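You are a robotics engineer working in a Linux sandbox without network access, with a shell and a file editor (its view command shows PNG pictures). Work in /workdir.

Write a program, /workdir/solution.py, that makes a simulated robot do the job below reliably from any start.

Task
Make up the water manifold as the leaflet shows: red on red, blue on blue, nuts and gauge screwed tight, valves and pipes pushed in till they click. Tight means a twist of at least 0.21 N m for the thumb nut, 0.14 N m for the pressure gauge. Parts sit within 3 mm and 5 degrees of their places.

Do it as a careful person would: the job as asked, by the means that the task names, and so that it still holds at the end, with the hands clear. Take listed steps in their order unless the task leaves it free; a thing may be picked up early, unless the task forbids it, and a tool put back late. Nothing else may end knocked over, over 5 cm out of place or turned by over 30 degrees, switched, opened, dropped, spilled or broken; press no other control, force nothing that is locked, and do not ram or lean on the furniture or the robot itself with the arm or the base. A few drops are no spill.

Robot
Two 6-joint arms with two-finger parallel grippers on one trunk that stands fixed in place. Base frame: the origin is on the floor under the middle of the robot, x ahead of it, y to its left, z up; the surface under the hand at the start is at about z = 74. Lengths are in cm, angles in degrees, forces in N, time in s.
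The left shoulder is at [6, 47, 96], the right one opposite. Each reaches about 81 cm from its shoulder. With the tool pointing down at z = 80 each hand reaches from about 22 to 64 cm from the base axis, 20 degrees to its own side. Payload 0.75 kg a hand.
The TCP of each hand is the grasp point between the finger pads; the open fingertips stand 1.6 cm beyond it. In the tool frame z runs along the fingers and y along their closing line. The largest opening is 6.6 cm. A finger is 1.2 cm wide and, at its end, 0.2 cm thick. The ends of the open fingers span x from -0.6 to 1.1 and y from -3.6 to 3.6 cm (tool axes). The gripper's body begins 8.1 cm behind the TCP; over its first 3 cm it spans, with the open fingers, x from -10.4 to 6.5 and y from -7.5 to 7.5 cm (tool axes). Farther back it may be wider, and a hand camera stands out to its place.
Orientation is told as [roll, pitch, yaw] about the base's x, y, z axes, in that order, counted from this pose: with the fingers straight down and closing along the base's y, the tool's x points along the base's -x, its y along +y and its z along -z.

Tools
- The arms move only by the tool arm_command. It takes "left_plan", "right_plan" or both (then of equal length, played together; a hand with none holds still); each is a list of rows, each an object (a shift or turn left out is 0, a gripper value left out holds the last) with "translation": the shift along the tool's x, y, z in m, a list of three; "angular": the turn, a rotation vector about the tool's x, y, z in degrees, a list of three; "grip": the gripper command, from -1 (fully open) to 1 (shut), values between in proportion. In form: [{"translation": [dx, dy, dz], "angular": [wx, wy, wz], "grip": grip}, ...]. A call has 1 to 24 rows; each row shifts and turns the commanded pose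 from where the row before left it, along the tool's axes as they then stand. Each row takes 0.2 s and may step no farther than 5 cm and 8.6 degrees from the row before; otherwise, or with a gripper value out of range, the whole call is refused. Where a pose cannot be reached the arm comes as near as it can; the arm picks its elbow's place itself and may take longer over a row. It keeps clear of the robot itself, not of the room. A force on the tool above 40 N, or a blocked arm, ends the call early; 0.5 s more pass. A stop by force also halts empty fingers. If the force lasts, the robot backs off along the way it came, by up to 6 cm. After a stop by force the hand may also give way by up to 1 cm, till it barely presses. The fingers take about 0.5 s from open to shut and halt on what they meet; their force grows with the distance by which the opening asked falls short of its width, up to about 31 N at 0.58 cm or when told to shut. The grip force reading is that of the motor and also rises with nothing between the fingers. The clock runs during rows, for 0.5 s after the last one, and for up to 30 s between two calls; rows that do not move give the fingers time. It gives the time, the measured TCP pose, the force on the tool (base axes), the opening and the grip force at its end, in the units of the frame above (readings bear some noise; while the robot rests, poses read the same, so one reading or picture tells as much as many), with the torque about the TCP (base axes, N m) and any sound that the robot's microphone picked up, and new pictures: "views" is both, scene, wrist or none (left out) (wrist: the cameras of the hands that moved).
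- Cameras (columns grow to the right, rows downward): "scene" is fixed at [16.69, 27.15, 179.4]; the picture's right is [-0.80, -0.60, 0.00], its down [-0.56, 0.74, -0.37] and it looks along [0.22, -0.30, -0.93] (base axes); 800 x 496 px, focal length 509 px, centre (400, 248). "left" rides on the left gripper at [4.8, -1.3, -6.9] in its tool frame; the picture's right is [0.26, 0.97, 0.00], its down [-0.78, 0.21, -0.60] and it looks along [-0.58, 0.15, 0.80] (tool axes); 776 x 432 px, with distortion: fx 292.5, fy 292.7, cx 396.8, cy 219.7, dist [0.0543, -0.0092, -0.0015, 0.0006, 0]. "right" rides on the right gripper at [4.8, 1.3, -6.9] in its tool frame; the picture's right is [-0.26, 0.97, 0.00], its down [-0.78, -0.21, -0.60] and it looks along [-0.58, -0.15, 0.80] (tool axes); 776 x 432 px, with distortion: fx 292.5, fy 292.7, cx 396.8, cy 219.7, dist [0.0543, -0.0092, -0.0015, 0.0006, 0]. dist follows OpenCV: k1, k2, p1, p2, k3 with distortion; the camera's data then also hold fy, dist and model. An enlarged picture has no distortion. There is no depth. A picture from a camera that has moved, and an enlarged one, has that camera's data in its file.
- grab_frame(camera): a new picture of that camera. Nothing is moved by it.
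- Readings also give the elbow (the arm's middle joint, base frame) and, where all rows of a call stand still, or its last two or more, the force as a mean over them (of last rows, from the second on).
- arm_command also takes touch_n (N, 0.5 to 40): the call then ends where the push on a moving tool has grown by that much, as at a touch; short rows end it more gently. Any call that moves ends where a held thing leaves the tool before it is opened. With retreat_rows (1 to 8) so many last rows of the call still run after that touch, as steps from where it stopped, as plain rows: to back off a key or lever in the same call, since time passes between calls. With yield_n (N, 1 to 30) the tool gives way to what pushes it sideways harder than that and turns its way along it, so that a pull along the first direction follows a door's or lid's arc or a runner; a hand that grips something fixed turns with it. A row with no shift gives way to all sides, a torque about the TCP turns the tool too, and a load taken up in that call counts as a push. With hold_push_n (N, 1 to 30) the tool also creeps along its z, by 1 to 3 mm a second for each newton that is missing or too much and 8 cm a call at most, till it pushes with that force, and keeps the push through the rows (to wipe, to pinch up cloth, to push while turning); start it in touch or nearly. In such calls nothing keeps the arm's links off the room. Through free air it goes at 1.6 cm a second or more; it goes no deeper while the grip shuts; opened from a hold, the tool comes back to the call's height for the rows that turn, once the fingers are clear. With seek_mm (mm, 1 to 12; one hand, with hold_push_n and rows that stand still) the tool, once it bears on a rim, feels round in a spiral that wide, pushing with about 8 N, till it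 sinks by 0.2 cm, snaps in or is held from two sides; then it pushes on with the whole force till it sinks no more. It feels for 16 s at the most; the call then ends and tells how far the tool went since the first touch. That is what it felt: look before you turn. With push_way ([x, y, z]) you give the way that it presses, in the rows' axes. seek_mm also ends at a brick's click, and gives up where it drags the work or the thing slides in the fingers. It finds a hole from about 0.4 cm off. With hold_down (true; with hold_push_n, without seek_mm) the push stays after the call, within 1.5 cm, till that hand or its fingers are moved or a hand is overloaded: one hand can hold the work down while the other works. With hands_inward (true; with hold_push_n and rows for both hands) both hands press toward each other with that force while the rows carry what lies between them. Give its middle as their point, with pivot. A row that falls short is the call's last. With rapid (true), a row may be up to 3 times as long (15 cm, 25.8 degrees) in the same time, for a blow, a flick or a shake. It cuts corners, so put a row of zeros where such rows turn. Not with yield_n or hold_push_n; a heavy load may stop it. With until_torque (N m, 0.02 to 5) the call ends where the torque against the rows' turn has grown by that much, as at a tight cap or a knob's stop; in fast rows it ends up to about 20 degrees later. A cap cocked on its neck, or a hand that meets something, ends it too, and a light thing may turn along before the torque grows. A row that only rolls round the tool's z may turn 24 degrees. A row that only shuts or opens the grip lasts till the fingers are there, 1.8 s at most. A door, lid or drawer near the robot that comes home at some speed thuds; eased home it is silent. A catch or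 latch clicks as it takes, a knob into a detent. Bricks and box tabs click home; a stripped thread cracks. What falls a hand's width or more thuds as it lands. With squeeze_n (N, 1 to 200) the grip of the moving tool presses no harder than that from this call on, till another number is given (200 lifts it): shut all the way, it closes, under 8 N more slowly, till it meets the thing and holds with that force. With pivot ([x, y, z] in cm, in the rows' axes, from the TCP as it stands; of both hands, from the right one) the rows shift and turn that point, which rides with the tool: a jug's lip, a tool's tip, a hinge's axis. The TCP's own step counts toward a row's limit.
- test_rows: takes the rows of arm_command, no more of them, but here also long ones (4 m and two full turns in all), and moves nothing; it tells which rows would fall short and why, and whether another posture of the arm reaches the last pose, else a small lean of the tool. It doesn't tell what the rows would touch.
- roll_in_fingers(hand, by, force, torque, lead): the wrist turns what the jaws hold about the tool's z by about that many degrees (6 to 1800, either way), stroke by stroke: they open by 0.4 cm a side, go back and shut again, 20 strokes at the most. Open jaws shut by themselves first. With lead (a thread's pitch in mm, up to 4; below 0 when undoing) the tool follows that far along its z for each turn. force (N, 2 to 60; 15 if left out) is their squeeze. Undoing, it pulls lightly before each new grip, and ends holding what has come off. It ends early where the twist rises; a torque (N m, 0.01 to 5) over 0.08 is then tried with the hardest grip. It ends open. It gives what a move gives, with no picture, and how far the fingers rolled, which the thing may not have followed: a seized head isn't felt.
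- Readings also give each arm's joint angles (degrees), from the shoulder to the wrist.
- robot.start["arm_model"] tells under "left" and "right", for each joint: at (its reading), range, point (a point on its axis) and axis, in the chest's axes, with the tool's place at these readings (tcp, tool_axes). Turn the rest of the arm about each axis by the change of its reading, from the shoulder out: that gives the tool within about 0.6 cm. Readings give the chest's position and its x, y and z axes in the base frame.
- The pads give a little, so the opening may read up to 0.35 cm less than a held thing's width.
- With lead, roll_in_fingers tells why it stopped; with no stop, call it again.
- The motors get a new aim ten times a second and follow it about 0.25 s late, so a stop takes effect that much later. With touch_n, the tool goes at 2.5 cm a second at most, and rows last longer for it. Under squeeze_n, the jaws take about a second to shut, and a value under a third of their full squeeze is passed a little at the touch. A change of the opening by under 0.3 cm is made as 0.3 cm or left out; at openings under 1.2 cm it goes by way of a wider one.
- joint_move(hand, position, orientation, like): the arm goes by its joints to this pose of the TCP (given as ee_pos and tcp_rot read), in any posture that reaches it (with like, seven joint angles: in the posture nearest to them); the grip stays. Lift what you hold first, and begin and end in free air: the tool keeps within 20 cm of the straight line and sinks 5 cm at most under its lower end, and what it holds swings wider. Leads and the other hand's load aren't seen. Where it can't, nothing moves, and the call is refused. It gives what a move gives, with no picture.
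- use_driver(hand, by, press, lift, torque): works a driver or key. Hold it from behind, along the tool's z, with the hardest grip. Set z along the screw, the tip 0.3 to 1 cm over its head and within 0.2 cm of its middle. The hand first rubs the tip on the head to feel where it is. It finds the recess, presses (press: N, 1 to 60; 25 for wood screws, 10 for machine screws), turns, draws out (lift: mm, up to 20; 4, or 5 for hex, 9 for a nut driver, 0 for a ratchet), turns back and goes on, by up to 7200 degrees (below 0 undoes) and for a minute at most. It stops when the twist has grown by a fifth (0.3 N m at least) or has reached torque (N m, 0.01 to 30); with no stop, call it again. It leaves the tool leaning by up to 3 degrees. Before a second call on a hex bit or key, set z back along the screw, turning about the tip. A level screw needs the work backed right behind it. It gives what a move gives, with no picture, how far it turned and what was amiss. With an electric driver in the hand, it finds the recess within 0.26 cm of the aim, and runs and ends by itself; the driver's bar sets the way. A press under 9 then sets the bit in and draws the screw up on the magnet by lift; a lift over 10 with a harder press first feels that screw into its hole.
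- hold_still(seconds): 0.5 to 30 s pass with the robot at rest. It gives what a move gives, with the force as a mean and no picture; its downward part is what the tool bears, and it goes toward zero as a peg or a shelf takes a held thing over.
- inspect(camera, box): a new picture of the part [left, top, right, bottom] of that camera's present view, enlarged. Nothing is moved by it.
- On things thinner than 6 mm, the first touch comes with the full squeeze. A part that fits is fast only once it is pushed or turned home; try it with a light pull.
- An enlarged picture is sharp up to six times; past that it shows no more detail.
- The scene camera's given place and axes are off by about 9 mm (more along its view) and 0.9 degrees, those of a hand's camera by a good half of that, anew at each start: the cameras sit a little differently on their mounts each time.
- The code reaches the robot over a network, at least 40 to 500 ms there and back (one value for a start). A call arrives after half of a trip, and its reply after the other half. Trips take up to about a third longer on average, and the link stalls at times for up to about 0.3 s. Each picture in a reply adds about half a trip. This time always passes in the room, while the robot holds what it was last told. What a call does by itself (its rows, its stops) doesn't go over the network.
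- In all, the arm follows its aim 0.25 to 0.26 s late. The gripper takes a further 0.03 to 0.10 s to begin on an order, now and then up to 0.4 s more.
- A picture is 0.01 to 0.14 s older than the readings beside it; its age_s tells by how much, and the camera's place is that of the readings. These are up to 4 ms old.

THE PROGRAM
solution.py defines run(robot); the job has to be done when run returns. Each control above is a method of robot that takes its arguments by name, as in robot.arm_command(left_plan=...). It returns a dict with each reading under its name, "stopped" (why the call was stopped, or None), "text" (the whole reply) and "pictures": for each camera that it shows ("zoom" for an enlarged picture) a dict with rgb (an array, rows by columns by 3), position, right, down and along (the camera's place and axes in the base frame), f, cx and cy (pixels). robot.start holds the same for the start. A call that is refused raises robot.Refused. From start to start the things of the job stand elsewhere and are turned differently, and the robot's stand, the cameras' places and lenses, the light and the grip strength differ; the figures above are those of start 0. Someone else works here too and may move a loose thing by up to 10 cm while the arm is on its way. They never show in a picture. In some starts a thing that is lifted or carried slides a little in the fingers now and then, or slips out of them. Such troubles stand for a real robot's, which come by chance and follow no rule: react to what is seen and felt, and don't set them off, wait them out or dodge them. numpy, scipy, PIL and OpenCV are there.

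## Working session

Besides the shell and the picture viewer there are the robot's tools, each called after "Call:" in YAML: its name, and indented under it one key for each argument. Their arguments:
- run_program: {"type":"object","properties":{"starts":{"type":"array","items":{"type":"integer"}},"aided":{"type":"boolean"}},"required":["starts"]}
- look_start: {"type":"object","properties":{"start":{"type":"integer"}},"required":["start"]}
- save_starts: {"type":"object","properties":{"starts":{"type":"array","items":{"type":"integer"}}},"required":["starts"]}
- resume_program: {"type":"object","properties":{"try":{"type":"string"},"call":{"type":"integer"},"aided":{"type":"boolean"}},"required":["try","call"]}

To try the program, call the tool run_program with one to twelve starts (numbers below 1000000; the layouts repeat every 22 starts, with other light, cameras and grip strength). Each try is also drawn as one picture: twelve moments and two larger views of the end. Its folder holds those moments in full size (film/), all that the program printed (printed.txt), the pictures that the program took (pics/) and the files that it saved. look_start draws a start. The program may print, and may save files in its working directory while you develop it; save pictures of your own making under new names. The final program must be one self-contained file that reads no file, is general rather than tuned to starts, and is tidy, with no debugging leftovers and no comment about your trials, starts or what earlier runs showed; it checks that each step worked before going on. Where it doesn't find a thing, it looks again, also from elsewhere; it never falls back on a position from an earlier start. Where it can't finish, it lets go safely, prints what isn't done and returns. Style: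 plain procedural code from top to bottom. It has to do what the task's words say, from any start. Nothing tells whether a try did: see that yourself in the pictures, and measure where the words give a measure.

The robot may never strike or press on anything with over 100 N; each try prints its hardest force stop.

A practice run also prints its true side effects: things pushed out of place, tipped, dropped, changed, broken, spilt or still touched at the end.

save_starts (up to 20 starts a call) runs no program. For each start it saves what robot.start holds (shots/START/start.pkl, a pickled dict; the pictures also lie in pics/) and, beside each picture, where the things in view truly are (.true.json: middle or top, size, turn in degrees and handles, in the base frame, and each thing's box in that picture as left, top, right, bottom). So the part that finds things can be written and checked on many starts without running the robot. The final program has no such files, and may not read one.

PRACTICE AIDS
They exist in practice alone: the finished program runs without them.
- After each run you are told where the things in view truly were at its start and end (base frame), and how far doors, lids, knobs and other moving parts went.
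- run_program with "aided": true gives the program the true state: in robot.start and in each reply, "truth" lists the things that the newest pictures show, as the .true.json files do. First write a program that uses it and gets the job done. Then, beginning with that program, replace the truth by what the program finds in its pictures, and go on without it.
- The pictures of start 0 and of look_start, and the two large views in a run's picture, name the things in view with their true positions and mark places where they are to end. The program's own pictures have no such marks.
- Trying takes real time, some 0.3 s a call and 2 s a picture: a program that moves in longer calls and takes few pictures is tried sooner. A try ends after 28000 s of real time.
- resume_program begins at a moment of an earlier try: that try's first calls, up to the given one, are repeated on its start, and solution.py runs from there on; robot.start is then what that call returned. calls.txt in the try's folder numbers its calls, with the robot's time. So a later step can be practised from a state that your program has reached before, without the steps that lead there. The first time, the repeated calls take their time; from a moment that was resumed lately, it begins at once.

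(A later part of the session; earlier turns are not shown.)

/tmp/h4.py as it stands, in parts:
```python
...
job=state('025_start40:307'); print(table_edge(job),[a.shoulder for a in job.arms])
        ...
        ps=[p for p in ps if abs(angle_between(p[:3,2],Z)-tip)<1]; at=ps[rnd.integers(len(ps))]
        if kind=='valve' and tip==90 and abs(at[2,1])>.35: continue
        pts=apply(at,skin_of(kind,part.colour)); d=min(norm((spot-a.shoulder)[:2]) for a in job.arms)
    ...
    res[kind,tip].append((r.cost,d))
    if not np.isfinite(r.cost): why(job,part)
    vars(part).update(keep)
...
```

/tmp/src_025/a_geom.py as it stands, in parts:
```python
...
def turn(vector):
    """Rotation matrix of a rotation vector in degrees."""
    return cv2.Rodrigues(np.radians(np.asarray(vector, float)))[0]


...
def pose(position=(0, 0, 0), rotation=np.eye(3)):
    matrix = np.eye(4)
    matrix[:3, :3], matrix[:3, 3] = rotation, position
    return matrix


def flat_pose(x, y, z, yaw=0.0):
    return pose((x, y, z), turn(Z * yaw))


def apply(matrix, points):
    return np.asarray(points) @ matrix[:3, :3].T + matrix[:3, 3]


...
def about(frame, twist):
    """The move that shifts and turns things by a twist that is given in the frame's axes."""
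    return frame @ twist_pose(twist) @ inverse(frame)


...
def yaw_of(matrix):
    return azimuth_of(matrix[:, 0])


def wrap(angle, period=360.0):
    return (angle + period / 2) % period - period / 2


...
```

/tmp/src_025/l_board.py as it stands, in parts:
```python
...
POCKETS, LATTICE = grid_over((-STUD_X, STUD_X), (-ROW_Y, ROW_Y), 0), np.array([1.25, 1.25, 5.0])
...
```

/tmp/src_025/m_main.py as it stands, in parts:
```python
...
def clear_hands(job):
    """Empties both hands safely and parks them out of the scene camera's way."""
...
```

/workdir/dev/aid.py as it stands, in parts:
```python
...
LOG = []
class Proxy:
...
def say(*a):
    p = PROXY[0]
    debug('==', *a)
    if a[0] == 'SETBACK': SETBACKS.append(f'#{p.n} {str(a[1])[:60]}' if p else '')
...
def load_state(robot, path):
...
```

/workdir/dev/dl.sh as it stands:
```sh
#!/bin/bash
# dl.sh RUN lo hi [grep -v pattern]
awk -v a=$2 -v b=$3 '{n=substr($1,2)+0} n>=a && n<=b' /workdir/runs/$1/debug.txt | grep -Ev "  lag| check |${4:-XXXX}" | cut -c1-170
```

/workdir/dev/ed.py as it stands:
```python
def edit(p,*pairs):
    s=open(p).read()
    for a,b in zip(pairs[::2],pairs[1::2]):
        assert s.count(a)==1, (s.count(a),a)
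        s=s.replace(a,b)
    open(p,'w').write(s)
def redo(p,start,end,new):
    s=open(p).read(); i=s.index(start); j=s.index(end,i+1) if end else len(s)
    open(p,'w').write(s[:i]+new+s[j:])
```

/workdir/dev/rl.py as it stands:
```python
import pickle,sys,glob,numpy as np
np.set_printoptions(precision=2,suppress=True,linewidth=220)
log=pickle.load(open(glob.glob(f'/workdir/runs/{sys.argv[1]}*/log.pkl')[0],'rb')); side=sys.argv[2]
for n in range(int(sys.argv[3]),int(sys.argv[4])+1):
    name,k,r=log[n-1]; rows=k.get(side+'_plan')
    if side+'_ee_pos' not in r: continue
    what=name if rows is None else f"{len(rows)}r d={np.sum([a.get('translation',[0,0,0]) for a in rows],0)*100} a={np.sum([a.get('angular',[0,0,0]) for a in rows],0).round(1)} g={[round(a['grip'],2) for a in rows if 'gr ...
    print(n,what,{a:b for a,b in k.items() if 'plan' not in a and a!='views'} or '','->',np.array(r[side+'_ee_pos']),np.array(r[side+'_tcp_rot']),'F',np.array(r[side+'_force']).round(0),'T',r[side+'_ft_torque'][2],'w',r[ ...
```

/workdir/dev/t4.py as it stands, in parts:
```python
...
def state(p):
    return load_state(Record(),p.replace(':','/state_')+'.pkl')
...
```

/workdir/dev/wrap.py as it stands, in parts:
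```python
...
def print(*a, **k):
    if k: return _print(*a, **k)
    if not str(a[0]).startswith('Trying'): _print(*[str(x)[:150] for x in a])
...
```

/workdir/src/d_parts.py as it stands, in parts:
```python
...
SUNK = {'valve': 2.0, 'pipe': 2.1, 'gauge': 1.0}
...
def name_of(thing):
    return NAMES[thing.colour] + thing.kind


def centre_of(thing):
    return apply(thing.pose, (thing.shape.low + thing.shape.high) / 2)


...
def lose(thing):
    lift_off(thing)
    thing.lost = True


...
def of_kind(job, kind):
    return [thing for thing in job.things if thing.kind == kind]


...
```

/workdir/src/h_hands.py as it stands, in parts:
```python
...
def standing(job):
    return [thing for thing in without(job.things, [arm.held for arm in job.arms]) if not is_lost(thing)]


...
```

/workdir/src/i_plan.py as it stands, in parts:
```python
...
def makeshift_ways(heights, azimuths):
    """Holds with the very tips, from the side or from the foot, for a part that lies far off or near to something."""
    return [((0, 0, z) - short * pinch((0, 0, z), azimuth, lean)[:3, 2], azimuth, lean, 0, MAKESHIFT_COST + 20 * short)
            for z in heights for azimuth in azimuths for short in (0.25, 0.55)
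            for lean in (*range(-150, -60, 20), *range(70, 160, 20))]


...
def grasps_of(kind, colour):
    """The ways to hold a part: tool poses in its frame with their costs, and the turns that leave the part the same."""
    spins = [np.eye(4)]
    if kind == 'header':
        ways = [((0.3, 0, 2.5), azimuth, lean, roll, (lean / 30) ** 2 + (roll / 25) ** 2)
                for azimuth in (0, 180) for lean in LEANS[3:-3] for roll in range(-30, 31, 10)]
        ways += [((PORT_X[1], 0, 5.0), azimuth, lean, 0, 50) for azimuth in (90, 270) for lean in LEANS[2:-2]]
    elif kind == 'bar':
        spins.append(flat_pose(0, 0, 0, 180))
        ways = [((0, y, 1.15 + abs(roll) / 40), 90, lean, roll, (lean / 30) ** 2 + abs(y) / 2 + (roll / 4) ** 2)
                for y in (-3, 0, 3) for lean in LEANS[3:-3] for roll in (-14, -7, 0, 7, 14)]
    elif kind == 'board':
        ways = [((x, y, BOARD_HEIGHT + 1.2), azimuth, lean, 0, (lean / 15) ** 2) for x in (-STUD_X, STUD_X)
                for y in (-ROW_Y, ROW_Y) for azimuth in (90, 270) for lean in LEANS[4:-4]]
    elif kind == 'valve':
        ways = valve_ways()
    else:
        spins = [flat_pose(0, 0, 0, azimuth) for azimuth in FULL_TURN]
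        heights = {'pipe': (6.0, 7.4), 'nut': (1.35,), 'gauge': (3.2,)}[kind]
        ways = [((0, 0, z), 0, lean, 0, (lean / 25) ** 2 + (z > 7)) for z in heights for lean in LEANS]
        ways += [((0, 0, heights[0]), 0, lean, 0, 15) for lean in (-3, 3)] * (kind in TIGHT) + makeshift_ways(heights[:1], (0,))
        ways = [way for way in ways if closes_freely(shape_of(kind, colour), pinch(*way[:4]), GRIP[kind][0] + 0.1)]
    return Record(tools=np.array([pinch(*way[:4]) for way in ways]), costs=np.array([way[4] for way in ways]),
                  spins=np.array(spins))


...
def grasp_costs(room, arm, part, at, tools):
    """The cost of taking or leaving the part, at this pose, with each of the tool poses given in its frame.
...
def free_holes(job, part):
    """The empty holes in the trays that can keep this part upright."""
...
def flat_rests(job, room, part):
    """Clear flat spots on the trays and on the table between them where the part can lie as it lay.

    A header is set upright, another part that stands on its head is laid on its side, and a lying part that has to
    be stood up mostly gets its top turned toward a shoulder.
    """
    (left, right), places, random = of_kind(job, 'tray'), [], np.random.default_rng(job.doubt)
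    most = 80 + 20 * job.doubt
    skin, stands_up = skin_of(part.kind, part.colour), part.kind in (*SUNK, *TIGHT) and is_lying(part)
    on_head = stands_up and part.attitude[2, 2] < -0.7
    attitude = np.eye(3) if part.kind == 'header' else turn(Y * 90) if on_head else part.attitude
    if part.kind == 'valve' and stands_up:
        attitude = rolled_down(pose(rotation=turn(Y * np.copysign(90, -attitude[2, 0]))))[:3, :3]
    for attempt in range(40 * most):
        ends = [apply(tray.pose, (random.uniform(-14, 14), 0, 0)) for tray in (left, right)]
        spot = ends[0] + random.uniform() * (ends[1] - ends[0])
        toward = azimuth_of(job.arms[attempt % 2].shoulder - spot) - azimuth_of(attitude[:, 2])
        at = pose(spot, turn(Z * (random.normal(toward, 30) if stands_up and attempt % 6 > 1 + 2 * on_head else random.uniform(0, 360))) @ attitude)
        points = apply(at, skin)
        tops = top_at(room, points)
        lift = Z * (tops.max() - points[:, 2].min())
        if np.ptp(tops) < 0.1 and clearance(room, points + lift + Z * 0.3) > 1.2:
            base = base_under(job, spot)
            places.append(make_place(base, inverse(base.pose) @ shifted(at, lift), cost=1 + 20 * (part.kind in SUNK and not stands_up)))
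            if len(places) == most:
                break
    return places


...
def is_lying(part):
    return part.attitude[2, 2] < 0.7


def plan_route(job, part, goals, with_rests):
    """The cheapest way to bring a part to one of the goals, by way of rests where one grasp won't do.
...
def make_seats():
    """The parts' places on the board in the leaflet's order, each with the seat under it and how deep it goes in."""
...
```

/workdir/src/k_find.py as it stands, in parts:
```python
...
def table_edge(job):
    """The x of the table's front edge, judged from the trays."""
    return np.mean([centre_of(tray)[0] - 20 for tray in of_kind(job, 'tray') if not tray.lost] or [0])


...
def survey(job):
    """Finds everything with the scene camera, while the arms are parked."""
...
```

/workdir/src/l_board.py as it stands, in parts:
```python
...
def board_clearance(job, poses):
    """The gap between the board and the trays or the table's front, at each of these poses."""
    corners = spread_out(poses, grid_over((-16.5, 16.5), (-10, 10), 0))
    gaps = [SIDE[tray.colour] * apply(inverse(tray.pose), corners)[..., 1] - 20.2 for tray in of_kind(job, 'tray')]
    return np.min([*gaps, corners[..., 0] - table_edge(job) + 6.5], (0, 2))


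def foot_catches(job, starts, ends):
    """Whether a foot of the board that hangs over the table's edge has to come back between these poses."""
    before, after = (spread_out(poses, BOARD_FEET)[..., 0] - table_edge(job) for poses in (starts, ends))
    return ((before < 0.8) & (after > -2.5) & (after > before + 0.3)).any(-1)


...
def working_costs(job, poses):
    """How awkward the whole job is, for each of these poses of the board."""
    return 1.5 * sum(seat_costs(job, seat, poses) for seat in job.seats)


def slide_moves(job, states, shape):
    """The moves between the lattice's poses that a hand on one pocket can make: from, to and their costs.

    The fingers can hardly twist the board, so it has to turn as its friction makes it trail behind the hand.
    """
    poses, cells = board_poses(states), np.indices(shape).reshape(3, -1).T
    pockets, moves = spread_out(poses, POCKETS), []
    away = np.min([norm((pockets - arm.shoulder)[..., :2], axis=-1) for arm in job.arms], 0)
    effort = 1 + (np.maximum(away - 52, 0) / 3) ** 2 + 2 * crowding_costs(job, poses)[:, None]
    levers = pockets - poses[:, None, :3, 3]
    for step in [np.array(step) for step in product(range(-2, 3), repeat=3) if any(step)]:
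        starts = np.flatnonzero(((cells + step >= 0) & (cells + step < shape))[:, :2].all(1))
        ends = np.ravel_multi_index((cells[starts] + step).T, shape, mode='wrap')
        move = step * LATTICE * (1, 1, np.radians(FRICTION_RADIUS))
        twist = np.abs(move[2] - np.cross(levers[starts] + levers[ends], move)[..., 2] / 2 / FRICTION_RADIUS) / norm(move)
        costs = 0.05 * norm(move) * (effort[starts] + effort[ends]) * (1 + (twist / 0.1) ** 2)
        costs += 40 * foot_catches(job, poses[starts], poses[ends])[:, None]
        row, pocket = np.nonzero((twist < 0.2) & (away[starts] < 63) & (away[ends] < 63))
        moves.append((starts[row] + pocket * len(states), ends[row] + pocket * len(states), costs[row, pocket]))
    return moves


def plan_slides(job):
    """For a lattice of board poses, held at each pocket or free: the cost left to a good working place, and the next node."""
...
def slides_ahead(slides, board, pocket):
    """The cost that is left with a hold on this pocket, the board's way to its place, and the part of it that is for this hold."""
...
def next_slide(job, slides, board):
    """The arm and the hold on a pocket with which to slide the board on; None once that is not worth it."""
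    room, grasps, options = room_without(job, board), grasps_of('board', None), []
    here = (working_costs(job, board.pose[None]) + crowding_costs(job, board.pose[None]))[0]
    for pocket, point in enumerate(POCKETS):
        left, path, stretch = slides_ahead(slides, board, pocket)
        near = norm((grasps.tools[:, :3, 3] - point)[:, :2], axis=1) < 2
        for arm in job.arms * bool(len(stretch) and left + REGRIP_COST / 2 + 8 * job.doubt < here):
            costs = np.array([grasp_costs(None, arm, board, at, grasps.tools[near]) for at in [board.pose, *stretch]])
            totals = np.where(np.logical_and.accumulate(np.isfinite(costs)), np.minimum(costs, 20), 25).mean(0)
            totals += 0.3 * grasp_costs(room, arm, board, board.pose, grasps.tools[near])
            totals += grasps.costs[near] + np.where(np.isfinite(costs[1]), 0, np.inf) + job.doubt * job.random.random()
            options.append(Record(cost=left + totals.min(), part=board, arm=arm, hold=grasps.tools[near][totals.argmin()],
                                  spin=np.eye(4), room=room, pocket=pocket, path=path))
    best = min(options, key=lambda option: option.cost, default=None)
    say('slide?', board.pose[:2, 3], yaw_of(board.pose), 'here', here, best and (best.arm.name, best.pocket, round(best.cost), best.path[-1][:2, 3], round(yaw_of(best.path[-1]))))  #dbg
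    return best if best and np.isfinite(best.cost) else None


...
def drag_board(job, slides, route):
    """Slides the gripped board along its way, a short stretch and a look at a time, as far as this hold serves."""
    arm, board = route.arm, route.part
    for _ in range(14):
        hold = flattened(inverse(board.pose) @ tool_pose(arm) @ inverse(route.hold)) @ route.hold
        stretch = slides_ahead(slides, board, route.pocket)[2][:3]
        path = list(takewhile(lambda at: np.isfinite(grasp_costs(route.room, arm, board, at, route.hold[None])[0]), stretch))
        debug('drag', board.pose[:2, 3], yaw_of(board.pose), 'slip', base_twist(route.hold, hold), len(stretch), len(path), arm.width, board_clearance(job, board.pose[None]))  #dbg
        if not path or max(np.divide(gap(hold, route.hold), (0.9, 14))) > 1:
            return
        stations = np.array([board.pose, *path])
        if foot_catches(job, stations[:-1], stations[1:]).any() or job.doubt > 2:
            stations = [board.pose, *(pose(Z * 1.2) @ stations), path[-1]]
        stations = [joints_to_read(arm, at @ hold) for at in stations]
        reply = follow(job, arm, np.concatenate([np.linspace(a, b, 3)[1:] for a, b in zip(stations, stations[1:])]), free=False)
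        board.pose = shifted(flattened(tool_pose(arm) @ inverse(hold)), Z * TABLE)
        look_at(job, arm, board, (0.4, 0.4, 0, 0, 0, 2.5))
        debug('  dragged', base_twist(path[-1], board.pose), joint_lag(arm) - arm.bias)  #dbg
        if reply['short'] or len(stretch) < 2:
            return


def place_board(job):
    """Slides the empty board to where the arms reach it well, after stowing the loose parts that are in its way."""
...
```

View /workdir/view/a.png

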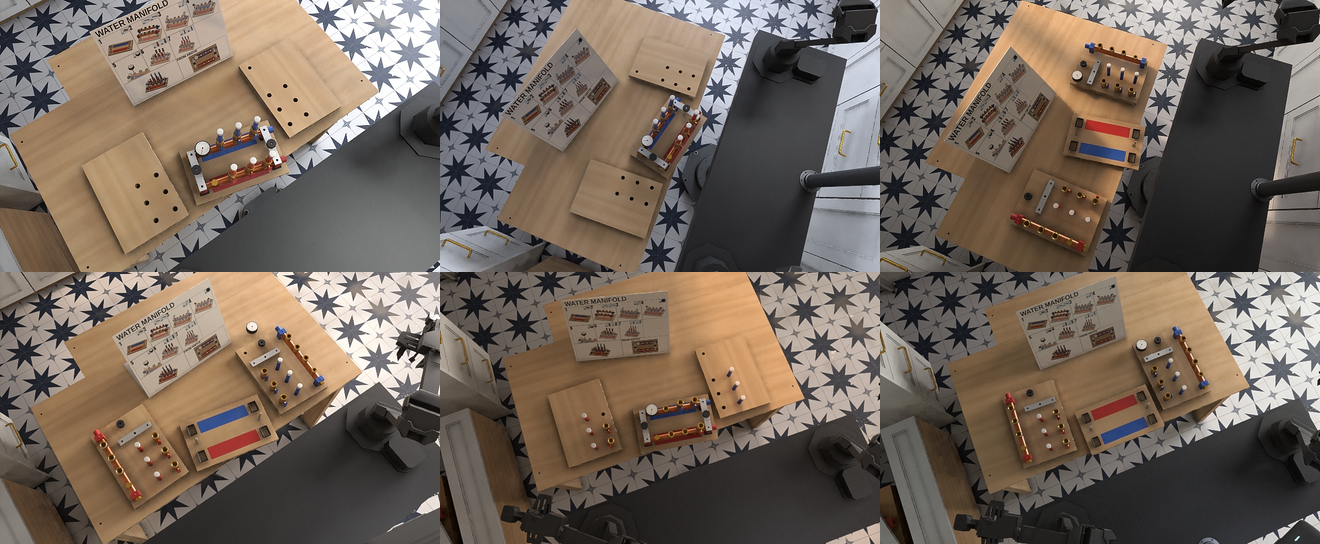

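```bash
cd /workdir && python3 - <<'EOF'
import sys; sys.path.insert(0,'dev')
from ed import *
edit('src/i_plan.py',
"makeshift_ways(heights[:1], (0,))","makeshift_ways((0.8 * heights[0],), (0,))",
"    most = 80 + 20 * job.doubt\n","    most = 100 + 50 * job.doubt\n",
"random.uniform() * (ends[1] - ends[0])","random.beta(0.45, 0.45) * (ends[1] - ends[0])",
'''        at = pose(spot, turn(Z * (random.normal(toward, 30) if stands_up and attempt % 6 > 1 + 2 * on_head else random.uniform(0, 360))) @ attitude)
''','''        yaw = random.normal(toward, 30) if stands_up and attempt % 6 > 1 + 2 * on_head else random.uniform(0, 360)
        at = pose(spot, turn(Z * yaw) @ attitude) @ pose(-skin.mean(0))
''')
edit('src/i_plan.py',"makeshift_ways((0.8 * heights[0],), (0,))","makeshift_ways((heights[0] - 0.3,), (0,))")
EOF
sed -i "s/if not np.isfinite(r.cost): why(job,part)/if not np.isfinite(r.cost):\n        job.doubt=8; c=plan_route(job,part,goals,True).cost; job.doubt=0; print(kind,tip,spot.round(),'d %.0f az %.0f'%(d,azimuth_of(at[:3,2])),round(c,0))/; s/if kind=='valve' and tip==90 and/if kind in ('valve','pipe') and tip!=90 or tip==0: continue\n        if kind=='valve' and tip==90 and/" /tmp/h4.py
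(python3 /tmp/h4.py 0 valve pipe > /tmp/o1 2>&1 &) ; python3 /tmp/h4.py 1 nut gauge | tail -22; sleep 45; tail -22 /tmp/o1
```

```text
29.882968025909946 [array([ 6.  , 47.  , 96.02]), array([  6.  , -47.  ,  96.02])]
gauge 50 [61.  8. 74.] d 67 az 90 inf
nut 90 [39. -0. 76.] d 57 az 90 inf
gauge 180 [ 51. -14.  74.] d 56 az -90 inf
nut 180 [54.  2. 74.] d 66 az -90 inf
nut 180 [57.  2. 74.] d 68 az -90 inf
nut 180 [ 54. -13.  74.] d 59 az -90 inf
('gauge', 50) 11 none 1 median 23.0
('gauge', 90) 10 none 0 median 41.0
('gauge', 180) 14 none 1 median 74.0
('nut', 90) 20 none 1 median 51.0
('nut', 180) 15 none 3 median 119.0
29.882968025909946 [array([ 6.  , 47.  , 96.02]), array([  6.  , -47.  ,  96.02])]
valve 90 [ 62. -23.  76.] d 61 az -0 147.0
valve 90 [57. -9. 74.] d 64 az -45 160.0
valve 90 [ 63. -13.  74.] d 66 az -15 166.0
pipe 90 [ 54. -13.  74.] d 59 az 150 inf
valve 90 [ 61. -22.  76.] d 61 az 15 150.0
pipe 90 [ 57. -10.  74.] d 63 az -150 inf
valve 90 [ 59. -25.  76.] d 57 az -45 inf
valve 90 [54. -5. 74.] d 64 az -90 inf
valve 90 [ 60. -12.  74.] d 65 az -75 177.0
('pipe', 90) 18 none 2 median 90.0
('valve', 90) 18 none 7 median 70.0
```

```bash
cd /workdir && cat > /tmp/h5.py <<'EOF'
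exec(open('/workdir/dev/t4.py').read())
rnd=np.random.default_rng(0)
for d in sys.argv[1:]:
    d=glob.glob(f'runs/{d}*')[0]; n=min(int(f.split('_')[-1][:-4]) for f in glob.glob(d+'/state_*.pkl'))
    job=state(f'{d[5:]}:{n}')
    for part in [t for t in standing(job) if t.kind in SUNK and is_lying(t)]:
        out=[]; p0=part.pose
        for yaw in range(0,360,60):
            part.pose=p0; part.pose=about(pose(centre_of(part)),(0,0,0,0,0,yaw))@p0; part.attitude=part.pose[:3,:3]
            job.doubt=0; c=plan_route(job,part,free_holes(job,part),True).cost; s='%.0f'%c
            if np.isinf(c): job.doubt=8; s+='/%.0f'%plan_route(job,part,free_holes(job,part),True).cost
            out.append(s)
        part.pose=p0
        print(d[5:],name_of(part),centre_of(part)[:2].round(),'d %.0f'%min(norm((centre_of(part)-a.shoulder)[:2]) for a in job.arms),*out,flush=True)
EOF
(timeout 560 python3 /tmp/h5.py 025_start33 025_start34 025_start35 025_start36 025_start37 025_start38 025_start39 025_start40 025_start41 > /tmp/o1 2>&1 &) ; timeout 560 python3 /tmp/h5.py 025_start44 025_start45 025_start50 022_start25 022_start26 022_start29 022_start30 022_start32; sleep 10; cat /tmp/o1
```

```text
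025_start45 red valve [48. 24.] d 48 53 52 52 54 8 29
025_start45 red valve [32. 24.] d 35 52 52 52 60 23 9
025_start45 blue valve [ 39. -11.] d 49 52 31 7 14 53 31
025_start45 blue valve [49. -9.] d 58 37 53 54 10 15 29
025_start45 blue valve [ 28. -12.] d 41 35 53 8 54 18 9
025_start50 red valve [38. 29.] d 37 15 6 30 6 6 11
025_start50 red valve [54. 29.] d 51 30 6 31 31 37 22
022_start25 blue valve [31. -3.] d 51 56 56 55 56 33 10
022_start26 blue valve [31.  1.] d 52 6 9 10 17 15 6
022_start29 blue valve [ 30. -15.] d 40 34 37 33 31 30 32
022_start32 red valve [33. 14.] d 43 54 52 53 81 6 14
022_start32 blue valve [ 32. -21.] d 37 52 11 10 36 53 33
025_start33 red valve [31. 15.] d 41 25 32 38 31 8 12
025_start34 red valve [58. 21.] d 58 16 39 65 77 70 37
025_start35 red valve [37. 20.] d 41 19 35 7 19 6 6
025_start36 blue valve [ 39. -16.] d 45 42 56 36 56 40 11
025_start38 blue valve [ 33. -11.] d 45 26 14 11 57 38 57
025_start39 blue valve [29. -3.] d 50 8 30 31 11 10 11
025_start41 red valve [65. 24.] d 63 66 70 11 11 67 58
```

```bash
cd /workdir && cat > dev/s2.py <<'EOF'
exec(open('/workdir/dev/t4.py').read())
rnd=np.random.default_rng(0); LINE=[]
def drag_board(job,slides,r):
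    board=r.part; n=0; worst=9; c=rnd.uniform(12,17); catch=0
    for _ in range(14):
        stretch=slides_ahead(slides,board,r.pocket)[2][:3]
        path=list(takewhile(lambda at: np.isfinite(grasp_costs(r.room,r.arm,board,at,r.hold[None])[0]), stretch))
        if not path: break
        p=POCKETS[r.pocket]; b0=board.pose
        for at in path:
            goal=apply(at,p)+np.r_[rnd.normal(0,.3,2),0]
            for k in range(20,0,-1):
                pin=apply(board.pose,p); v=(goal-pin)/k; l=pin-board.pose[:3,3]
                w=np.cross(l,v)[2]/(c*c+l@l); vc=v-w*np.cross(Z,l)
                board.pose=flat_pose(*(board.pose[:3,3]+vc),yaw_of(board.pose)+np.degrees(w))
                worst=min(worst,board_clearance(job,board.pose[None])[0])
        catch+=foot_catches(job,b0,board.pose); n+=1
        if len(stretch)<2: break
    LINE.append(f'{r.arm.name[0].upper()}{r.pocket}x{n}(g{worst:.1f}{" C%d"%catch if catch else ""} {yaw_of(board.pose):.0f})')
approach=grip=open_and_rise=look_at=save_state=lambda *a:True
if '-v' not in sys.argv: say=lambda *a:None
def stow(job,parts):
    for p in parts: lose(p)
    return bool(parts)
for d in [a for a in sys.argv[1:] if a!='-v']:
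    d=glob.glob(f'runs/{d}*')[0]; n=min(int(f.split('_')[-1][:-4]) for f in glob.glob(d+'/state_*.pkl'))
    job=state(f'{d[5:]}:{n}'); job.seats=make_seats(); board=of_kind(job,'board')[0]; t0=time.time(); LINE.clear()
    for a in job.arms: a.failures=[]
    p0=board.pose.copy()
    try: place_board(job)
    except Setback as e: LINE.append(str(e))
    print(d[9:],'x-e %.0f'%(p0[0,3]-table_edge(job)),round(yaw_of(p0)),'-> %.1f'%(board.pose[0,3]-table_edge(job)),round(yaw_of(board.pose)),'cost %.0f gap %.1f'%(working_costs(job,board.pose[None])[0],board_clearance(job,board.pose[None])[0]),' '.join(LINE),'%.0fs'%(time.time()-t0),flush=True)
EOF
(timeout 570 python3 dev/s2.py 025_start{33,34,35,36,37,38,39,40,41,44} > /tmp/o1 2>&1 &) ; timeout 570 python3 dev/s2.py 025_start{45,50} 022_start{25,26,29,30,32} 020_start{24,27,31}; sleep 5; cat /tmp/o1
```

```text
start45 x-e 17 0 -> 23.6 -39 cost 627 gap 1.9 L1x14(g1.6 -27) L1x6(g1.2 C1 -39) L1x3(g1.8 -39) the board did not get to its place 31s
start50 x-e 19 -162 -> 8.1 -104 cost 114 gap 0.4 L2x1(g2.0 -159) L2x1(g2.1 -160) L0x2(g1.8 -125) L0x2(g0.4 -104) 32s
start25 x-e 23 -91 -> 12.7 -164 cost 79 gap 0.6 L2x1(g1.8 -109) L0x2(g0.9 -138) L3x2(g0.6 -164) 32s
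start26 x-e 18 13 -> 8.3 80 cost 69 gap 1.3 L0x1(g2.6 29) L3x4(g0.0 43) L1x1(g0.1 48) L3x2(g0.5 80) 31s
start29 x-e 21 -91 -> 7.6 -99 cost 37 gap 1.7 L0x1(g1.8 -79) R2x1(g1.7 -99) 30s
start30 x-e 17 89 -> 9.8 106 cost 56 gap 1.2 L2x2(g1.2 C1 106) 28s
start32 x-e 22 -90 -> 8.8 -98 cost 44 gap 2.2 L0x1(g1.5 -71) R2x5(g1.5 C1 -98) 31s
start33 x-e 23 -92 -> 8.1 -96 cost 42 gap 1.6 L0x4(g1.2 -74) R3x1(g1.6 -96) 30s
start34 x-e 20 -5 -> 8.5 -96 cost 97 gap 1.8 L0x14(g1.5 -47) L0x1(g2.0 -49) R2x3(g1.8 -96) 30s
start35 x-e 21 9 -> 9.1 104 cost 90 gap 1.9 L1x14(g0.4 C1 -4) R0x3(g2.5 40) L3x3(g1.9 104) 30s
start36 x-e 20 173 -> 8.6 -93 cost 49 gap 2.9 L2x8(g0.9 -157) L2x3(g1.0 -157) L0x1(g1.3 -144) L0x3(g0.5 -93) 31s
start37 x-e 20 85 -> 8.5 87 cost 141 gap 1.1 L3x3(g0.5 105) R1x1(g0.6 87) 28s
start38 x-e 21 -90 -> 8.0 -91 cost 70 gap 2.0 L1x2(g1.0 -70) R2x3(g1.0 C1 -91) 30s
start39 x-e 23 -93 -> 8.4 -98 cost 66 gap 1.2 L1x2(g1.8 -71) R2x2(g1.8 -93) L1x3(g1.2 C1 -98) 32sTraceback (most recent call last):
  File "/workdir/dev/s2.py", line 26, in <module>
    d=glob.glob(f'runs/{d}*')[0]; n=min(int(f.split('_')[-1][:-4]) for f in glob.glob(d+'/state_*.pkl'))
                                    ~~~^^^^^^^^^^^^^^^^^^^^^^^^^^^^^^^^^^^^^^^^^^^^^^^^^^^^^^^^^^^^^^^^^
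ValueError: min() iterable argument is empty
```

```bash
cd /workdir && cat dev/x_res.py dev/build.sh dev/wrap.py; ls runs/025_start35/ | grep state | tr '\n' ' '; dev/dl.sh 025_start35 0 330 | grep "slide?\|SETB" | cut -c1-150 | head -12
```

```text
def run(robot):
    p = Proxy(robot)
    try:
        job = load_state(p, '022_start30/state_232.pkl')
        for s, n in zip(job.seats, make_seats()): s.at, s.depth = n.at, n.depth
        while open_seats(job)[0].kind in TIGHT:
            try:
                fill(job, next_seat(job))
            except Setback as e:
                say('SETBACK', e); job.doubt += 2; clear_hands(job); survey(job)
                if job.doubt > 6: break
    finally:
        pickle.dump(LOG, open('log.pkl', 'wb'))
#!/bin/bash
# usage: build.sh [extra dev files...]
cd /workdir; cat src/*.py "$@" > solution.py; python3 -c "import ast;ast.parse(open('/workdir/solution.py').read())" && wc -l solution.py


_run, _print = run, print
def print(*a, **k):
    if k: return _print(*a, **k)
    if not str(a[0]).startswith('Trying'): _print(*[str(x)[:150] for x in a])
def run(robot):
    p = Proxy(robot)
    try:
        _run(p)
    finally:
        pickle.dump(LOG, open('log.pkl', 'wb'))
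        _print('cpu %.0f' % time.process_time(), len(SETBACKS), 'setbacks:', '; '.join(SETBACKS[:5]))
state_147.pkl state_32.pkl state_53.pkl state_567.pkl state_608.pkl state_643.pkl state_647.pkl state_669.pkl state_705.pkl state_735.pkl state_762.pkl state_79.pkl state_796.pkl state_828.pkl state_858.pkl state_885.pkl #32 85s == slide? [50.07 -4.28] 8.81 here 1195.31 ('left', 1, 112, array([36.97, -0.27]), 100)
#57 159s == slide? [50.07 -4.28] 8.81 here 1184.51 ('left', 1, 112, array([36.97, -0.27]), 100)
#83 206s == slide? [50.07 -4.28] 8.81 here 1180.93 ('left', 1, 112, array([36.97, -0.27]), 100)
#98 234s == slide? [53.08  1.35] -18.75 here 1311.90 ('left', 1, 111, array([36.97, -0.27]), 100)
#117 263s == slide? [41.75  2.  ] 6.98 here 419.18 ('right', 0, 105, array([36.97, -0.27]), 100)
#132 298s == SETBACK the board is not where it was
#147 311s == slide? [41.89  1.03] 9.65 here 416.19 ('right', 0, 109, array([37.19, -0.43]), 100)
#164 367s == slide? [41.4   0.94] 10.05 here 417.53 ('right', 0, 114, array([37.19, -0.43]), 100)
#183 395s == slide? [41.33  0.87] 10.38 here 418.86 ('right', 0, 114, array([37.19, -0.43]), 100)
#199 420s == slide? [41.35  0.83] 10.42 here 418.81 ('right', 0, 114, array([37.19, -0.43]), 100)
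#216 445s == slide? [41.31  0.78] 10.66 here 419.61 ('right', 0, 112, array([37.19, -0.43]), 100)
#232 470s == slide? [41.29  0.75] 10.62 here 419.78 ('right', 0, 114, array([37.19, -0.43]), 100)
```

```bash
cd /workdir && cat > dev/x_res.py <<'EOF'

def run(robot):
    p = Proxy(robot)
    try:
        job = load_state(p, '025_start35/state_147.pkl')
        job.doubt = 0
        while not job.board_placed:
            try:
                place_board(job)
            except Setback as e:
                say('SETBACK', e); job.doubt += 2; clear_hands(job); survey(job)
                if job.doubt > 4: break
    finally:
        pickle.dump(LOG, open('log.pkl', 'wb'))
EOF
dev/build.sh dev/aid.py dev/x_res.py
```

```text
2513 solution.py
```

Call:
resume_program:
  try: "025_start35"
  call: 147
  aided: true

```text
start 35: the program ran to its end; ended at 631 s after 148 calls; force stops 1, the hardest at 40 N; side effects: none; picture: runs/026_start35/film.png
truly, at the start (base frame, cm): manifold backboard middle [51.5, -5.2, 78.3], turned 8.0 degrees; hot header middle [50.4, 43.2, 79.4], turned -1.0 degrees; clamp bar middle [57.2, 31.6, 77.0], turned -1.0 degrees; cold header middle [52.7, -40.7, 79.4], turned 1.0 degrees; clamp bar middle [59.4, -29.0, 77.0], turned 1.0 degrees; shutoff valve middle [39.2, 19.5, 75.1], turned 68.0 degrees; branch pipe middle [37.5, 33.5, 79.3], turned -91.0 degrees; shutoff valve middle [49.7, 18.9, 77.8], turned 130.0 degrees; branch pipe middle [44.0, 33.3, 79.3], turned -91.0 degrees; shutoff valve middle [49.8, 26.2, 78.2], turned -91.0 degrees; branch pipe middle [50.5, 33.2, 79.3], turned -91.0 degrees; thumb nut middle [63.5, 34.0, 77.2], turned -91.0 degrees; shutoff valve middle [39.0, -24.0, 78.2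], turned -89.0 degrees; branch pipe middle [39.8, -31.0, 79.3], turned -89.0 degrees; shutoff valve middle [45.5, -23.8, 78.2], turned -89.0 degrees; branch pipe middle [46.3, -30.8, 79.3], turned -89.0 degrees
truly, at the end (base frame, cm): manifold backboard middle [47.0, -2.0, 78.3], turned 27.0 degrees; hot header middle [50.4, 43.2, 79.4], turned -1.0 degrees; clamp bar middle [57.2, 31.6, 77.0], turned -1.0 degrees; cold header middle [52.7, -40.7, 79.4], turned 1.0 degrees; clamp bar middle [59.4, -29.0, 77.0], turned 1.0 degrees; shutoff valve middle [43.3, 26.3, 78.2], turned -91.0 degrees; branch pipe middle [37.5, 33.5, 79.3], turned -91.0 degrees; shutoff valve middle [37.3, 25.8, 78.2], turned -1.0 degrees; branch pipe middle [44.0, 33.3, 79.3], turned -91.0 degrees; shutoff valve middle [49.8, 26.2, 78.2], turned -91.0 degrees; branch pipe middle [50.5, 33.2, 79.3], turned -91.0 degrees; thumb nut middle [63.5, 34.0, 77.2], turned -91.0 degrees; shutoff valve middle [39.0, -24.0, 78.2], turned -89.0 degrees; branch pipe middle [39.8, -31.0, 79.3], turned -89.0 degrees; shutoff valve middle [45.5, -23.8, 78.2], turned -89.0 degrees; branch pipe middle [46.3, -30.8, 79.3], turned -89.0 degrees
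```

```bash
cd /workdir && dev/dl.sh 026_start35 0 330 | grep "slide?\|SETB\|drag " | sed 's/array//; s/slip \[[^]]*\]//' | cut -c1-110 | head -50
```

```text
#147 0s == slide? [41.89  1.03] 9.65 here 432.80 ('right', 0, 202, ([37.89,  0.82]), 100)
#157 360s drag [41.55  1.07] 9.24  3 3 3.10 [0.26]
#163 370s == SETBACK the board did not get to its place
#178 383s == slide? [41.67  0.91] 10.69 here 434.79 ('right', 0, 203, ([37.85,  0.84]), 100)
#199 447s drag [41.36  0.9 ] 10.33  3 3 3.10 [-0.01]
#201 451s drag [45.93  3.32] 10.81  2 2 3.10 [4.5]
#203 454s drag [45.83 -0.22] 22.74  0 0 3.10 [3.4]
#207 460s == slide? [45.83 -0.17] 22.82 here 459.70 ('left', 1, 143, ([37.85,  2.09]), 80)
#218 488s drag [45.84  0.16] 23.09  1 1 3.10 [3.39]
#224 496s == slide? [45.73 -0.96] 28.15 here 518.18 ('right', 1, 139, ([37.85,  3.34]), 80)
#240 532s drag [45.76 -1.12] 28.11  0 0 3.10 [2.61]
#244 537s == SETBACK the board did not get to its place
#259 550s == slide? [45.97 -1.21] 28.22 here 518.74 ('right', 0, 133, ([37.83,  2.11]), 80)
#276 610s drag [45.83 -1.21] 28.14  0 0 3.10 [2.49]
#280 616s == SETBACK the board did not get to its place
```

```bash
cd /workdir && dev/dl.sh 026_start35 156 163 | cut -c1-150 | head -12; dev/dl.sh 026_start35 199 204 | grep dragged | cut -c1-150;  python3 dev/rl.py 026_start35 right 9 13 | cut -c1-220; python3 dev/rl.py 026_start35 right 52 56 | cut -c1-220
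```

```text
#156 358s look 778 0.97 [ 0.   -0.02 -0.02  0.26  0.05 -0.  ]
#156 358s   focus board 778 0.97 [-0.05  0.02  0.   -0.    0.    0.07]
#157 360s gripped 3.10 [ 0.04  0.03  0.24  0.07 -0.23 -0.02]
#157 360s drag [41.55  1.07] 9.24 slip [ 0.06  0.03  0.    0.    0.   -0.02] 3 3 3.10 [0.26]
#158 363s == arm_command stopped: stopped in row 8 (right hand): the force on the tool passed its limit at 40 N (the readings are from after the stop)
#159 364s look 678 0.94 [-0.02  0.01 -0.01  0.12  0.01  0.03]
#159 364s   focus board 678 0.94 [ 0.37 -0.14  0.   -0.   -0.   -1.28]
#159 364s   dragged [-1.56 -2.37  0.   -0.   -0.    5.36] [ 0.03  0.08 -0.17 -0.07  0.16  0.19]
#163 370s look 947 0.97 [-0.   -0.    0.    0.04  0.05  0.01]
#163 370s   focus board 947 0.97 [ 0.03  0.01 -0.   -0.    0.   -0.02]
#163 370s == SETBACK the board did not get to its place
#201 451s   dragged [-0.67 -0.02  0.    0.   -0.    0.81] [-0.11  1.57 -0.54 -0.04 -0.57  0.54]
#203 454s   dragged [ 0.49  0.19  0.   -0.    0.   -2.26] [-0.09 -1.77  1.18  0.01 -0.18 -1.5 ]
9 1r d=[0. 0. 0.] a=[-0. -0.  0.] g=[]  -> [31.25 -7.04 78.38] [ 0.9  0.4 95.5] F [1. 3. 4.] T 0.11 w 4.46
10 1r d=[0. 0. 0.] a=[-0. -0.  0.] g=[1.0] {'squeeze_n': 200} -> [31.27 -7.05 78.36] [ 0.9  0.3 95.4] F [4. 7. 8.] T 0.13 w 3.1
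11 11r d=[-3.36 -1.43  0.16] a=[-0.2 -0.1  4.1] g=[]  -> [31.27 -7.4  78.29] [ 4.9  0.9 97.9] F [ 8. 16.  0.] T -0.41 w 3.14
12 1r d=[ 0. -0.  0.] a=[ 0. -0.  0.] g=[]  -> [31.26 -7.43 78.28] [ 4.9  0.8 98. ] F [ 9. 18.  1.] T -0.38 w 3.12
13 2r d=[0.03 0.01 0.01] a=[ 0.  -0.1 -0.1] g=[]  -> [31.26 -7.43 78.28] [ 4.9  0.8 98. ] F [ 8. 16.  0.] T -0.48 w 3.12
52 1r d=[0. 0. 0.] a=[-0. -0.  0.] g=[1.0] {'squeeze_n': 200} -> [31.19 -7.52 78.05] [ 1.1  0.2 96.3] F [ -7. -10.   1.] T 0.04 w 3.1
53 11r d=[-1.5  -5.57  0.38] a=[-0.4  0.2  0.4] g=[]  -> [35.89 -5.24 78.3 ] [ 1.6  0.6 96.8] F [-10. -15.  10.] T 0.11 w 3.1
54 1r d=[ 0. -0.  0.] a=[-0. -0.  0.] g=[]  -> [35.89 -5.24 78.3 ] [ 1.6  0.6 96.8] F [-10. -15.   8.] T 0.12 w 3.1
55 5r d=[ 6.57 -0.67 -1.88] a=[  1.   -1.3 -14.7] g=[]  -> [ 37.76 -11.44  77.94] [  1.4  -0.2 109.4] F [12. 15. -8.] T -0.31 w 3.1
56 1r d=[ 0.  0. -0.] a=[ 0. -0.  0.] g=[]  -> [ 37.76 -11.44  77.94] [  1.4  -0.2 109.4] F [13. 15. -9.] T -0.34 w 3.1
```

```bash
cd /workdir && python3 - <<'EOF'
import sys; sys.path.insert(0,'dev')
from ed import *
edit('src/l_board.py',"costs += 40 * foot_catches","costs += 6 * foot_catches","pose(Z * 1.2) @ stations","pose(Z * 2.0) @ stations",
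"pocket=pocket, path=path))","pocket=pocket, path=path, stretch=stretch))",
'''    arm, board = route.arm, route.part
    for _ in range(14):
''','''    arm, board, stretch = route.arm, route.part, route.stretch[:3]
    for _ in range(10):
''',
'''        stretch = slides_ahead(slides, board, route.pocket)[2][:3]
''','',
'''        if reply['short'] or len(stretch) < 2:
            return
''','''        if reply['short'] or len(stretch) < 2:
            return
        stretch = slides_ahead(slides, board, route.pocket)[2][:3]
''',
'''a short stretch and a look at a time, as far as this hold serves."""
''','''a short stretch and a look at a time, as far as this hold serves.

    The gripped end is lifted where a foot might catch on the table's edge.
    """
''')
edit('dev/s2.py',"""    for _ in range(14):
        stretch=slides_ahead(slides,board,r.pocket)[2][:3]
""","""    for _ in range(10):
        stretch=slides_ahead(slides,board,r.pocket)[2][:3] if n else r.stretch[:3]
""")
EOF
(timeout 570 python3 dev/s2.py 025_start{33,34,35,36,37,38,39,40,41} > /tmp/o1 2>&1 &) ; timeout 570 python3 dev/s2.py 025_start{44,45,50} 022_start{25,26,29,30,32}; sleep 35; cat /tmp/o1
```

```text
start44 x-e 14 -88 -> 8.4 -100 cost 44 gap 2.2 R2x4(g1.6 -100) 29s
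start45 x-e 17 0 -> 23.5 -38 cost 629 gap 1.8 L1x10(g1.8 -4) L1x9(g0.7 -38) L1x2(g1.7 -38) the board did not get to its place 29s
start50 x-e 19 -162 -> 7.8 -94 cost 119 gap 1.7 L2x1(g1.2 -157) L0x5(g1.1 C1 -92) R2x1(g1.7 -94) 31s
start25 x-e 23 -91 -> 12.7 -165 cost 75 gap 0.7 L2x1(g1.8 -108) L0x2(g0.5 -139) L3x3(g0.7 -165) 31s
start26 x-e 18 13 -> 8.0 95 cost 58 gap 1.7 L0x2(g1.8 28) L3x3(g0.4 85) L0x1(g1.4 C1 94) L1x2(g1.7 95) 31s
start29 x-e 21 -91 -> 7.8 -100 cost 37 gap 1.5 L0x1(g2.4 -74) R2x2(g1.5 -100) 29s
start30 x-e 17 89 -> 10.5 105 cost 60 gap 2.7 L2x2(g1.5 C1 105) 28s
start32 x-e 22 -90 -> 8.7 -98 cost 42 gap 2.1 L0x1(g1.4 -72) R2x5(g1.4 -98) 29s
start33 x-e 23 -92 -> 8.1 -96 cost 42 gap 1.6 L0x4(g1.2 -74) R3x1(g1.6 -96) 30s
start34 x-e 20 -5 -> 7.5 -92 cost 97 gap 2.1 L0x10(g1.5 -33) L0x7(g1.2 -48) R2x3(g1.7 -92) 30s
start35 x-e 21 9 -> 8.2 84 cost 97 gap 3.1 L1x10(g1.9 18) R0x6(g1.4 39) L3x3(g1.8 84) 30s
start36 x-e 20 173 -> 8.6 -93 cost 49 gap 2.9 L2x8(g0.9 -157) L2x3(g1.0 -157) L0x1(g1.3 -144) L0x3(g0.5 -93) 31s
start37 x-e 20 85 -> 8.5 87 cost 141 gap 1.1 L3x3(g0.5 105) R1x1(g0.6 87) 28s
start38 x-e 21 -90 -> 8.0 -91 cost 70 gap 2.0 L1x2(g1.0 -70) R2x3(g1.0 C1 -91) 29s
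start39 x-e 23 -93 -> 8.3 -98 cost 64 gap 1.3 L1x2(g1.8 -71) R2x2(g1.8 -93) L1x4(g1.2 C1 -98) 30s
start40 x-e 27 -87 -> 8.0 -100 cost 90 gap 1.8 L0x2(g1.0 -59) R2x2(g1.1 -100) 29s
```

```bash
cd /workdir && cat > /tmp/h6.py <<'EOF'
import sys; A=sys.argv[1]; sys.argv=sys.argv[:1]
exec(open('/workdir/dev/s2.py').read())
job=state(A); job.seats=make_seats(); board=of_kind(job,'board')[0]
for a in job.arms: a.failures=[]
stow(job,[p for p in standing(job) if p.kind in SUNK and is_lying(p)])
sl=plan_slides(job); print('edge',table_edge(job),[centre_of(t)[:2].round(1) for t in of_kind(job,'tray')])
def show(pocket):
    offsets, count = sl.states - np.r_[board.pose[:2, 3], yaw_of(board.pose)], len(sl.states)
    n=pocket * count + norm(wrap(offsets) / LATTICE, axis=1).argmin(); out=[]
    while sl.onward[n]>=0:
        l,c=divmod(n,count); out.append('%d:%.0f,%.0f,%.0f'%(l,*sl.states[c]) if l<4 else '|'); n=sl.onward[n]
    print('   ',*out)
for k in range(4):
    r=next_slide(job,sl,board); print(r.arm.name,r.pocket,round(r.cost),board.pose[:2,3].round(1),round(yaw_of(board.pose)),[round(slides_ahead(sl,board,p)[0]) for p in range(4)]); show(r.pocket); drag_board(job,sl,r)
EOF
python3 /tmp/h6.py 025_start45:32
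```

```text
edge 24.653983989028127 [array([44.9, 37.6]), array([ 44.4, -25.6])]
right 0 180 [41.4  8.4] 0 [180, 183, 189, 188]
    0:41,8,0 0:41,7,5 0:44,6,15 0:43,3,20 0:45,5,25 0:48,6,30 0:49,6,35 | 3:49,6,35 3:48,6,40 3:46,6,45 3:45,6,50 3:43,6,60 3:40,6,70 3:39,6,75 3:38,6,80 3:36,6,85 3:34,6,95 3:33,6,100 |
left 3 176 [47.3  3.1] 27 [179, 179, 179, 170]
    3:48,3,25 3:46,6,35 3:45,6,40 3:44,6,45 3:41,6,55 3:39,6,65 3:36,6,75 3:35,6,80 3:33,5,90 |Traceback (most recent call last):
  File "/tmp/h6.py", line 14, in <module>
    r=next_slide(job,sl,board); print(r.arm.name,r.pocket,round(r.cost),board.pose[:2,3].round(1),round(yaw_of(board.pose)),[round(slides_ahead(sl,board,p)[0]) for p in range(4)]); show(r.pocket); drag_board(job,sl,r)
                                      ^^^^^
AttributeError: 'NoneType' object has no attribute 'arm'
```

```bash
cd /workdir && python3 - <<'EOF'
s=open('/tmp/h6.py').read()
l="stow(job,[p for p in standing(job) if p.kind in SUNK and is_lying(p)])\n"
s=s.replace(l,'').replace("def show",l+"def show")
open('/tmp/h6.py','w').write(s)
EOF
python3 /tmp/h6.py 025_start45:32 2>&1 | cut -c1-400
```

```text
edge 24.653983989028127 [array([44.9, 37.6]), array([ 44.4, -25.6])]
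left 1 134 [41.4  8.4] 0 [142, 134, 143, 141]
    1:41,8,0 1:44,8,-5 1:46,10,-15 1:48,7,-10 1:50,8,-20 1:53,6,-20 1:55,3,-20 1:54,1,-10 1:51,1,-5 1:49,2,-5 1:46,3,-5 1:44,5,-5 1:41,6,-5 1:41,7,-10 1:44,8,-20 1:46,7,-25 1:49,6,-30 1:48,3,-20 1:46,1,-10 1:44,1,-5 1:41,2,-5 1:41,3,-10 1:44,5,-20 1:43,7,-25 1:45,6,-30 1:46,6,-35 1:48,6,-40 | 2:48,6,-40 2:46,6,-45 2:45,6,-50 2:43,6,-60 2:40,6,-70 2:39,6,-75 2:38,6,-80 2:36,6,-85 2:34,6,-95 2:33,6,
left 1 127 [42.8  5. ] -13 [135, 127, 136, 136]
    1:43,5,-15 1:43,7,-25 1:45,6,-30 1:46,6,-35 1:48,6,-40 | 2:48,6,-40 2:46,6,-45 2:45,6,-50 2:43,6,-60 2:40,6,-70 2:39,6,-75 2:38,6,-80 2:36,6,-85 2:34,6,-95 2:33,6,-100 |
right 2 125 [47.9  6.4] -40 [124, 124, 115, 124]
    2:48,6,-40 2:46,6,-45 2:45,6,-50 2:43,6,-60 2:40,6,-70 2:39,6,-75 2:38,6,-80 2:36,6,-85 2:34,6,-95 2:33,6,-100 |
right 2 104 [34.4  6.2] -78 [113, 112, 104, 105]
    2:34,6,-80 2:33,5,-85 |
```

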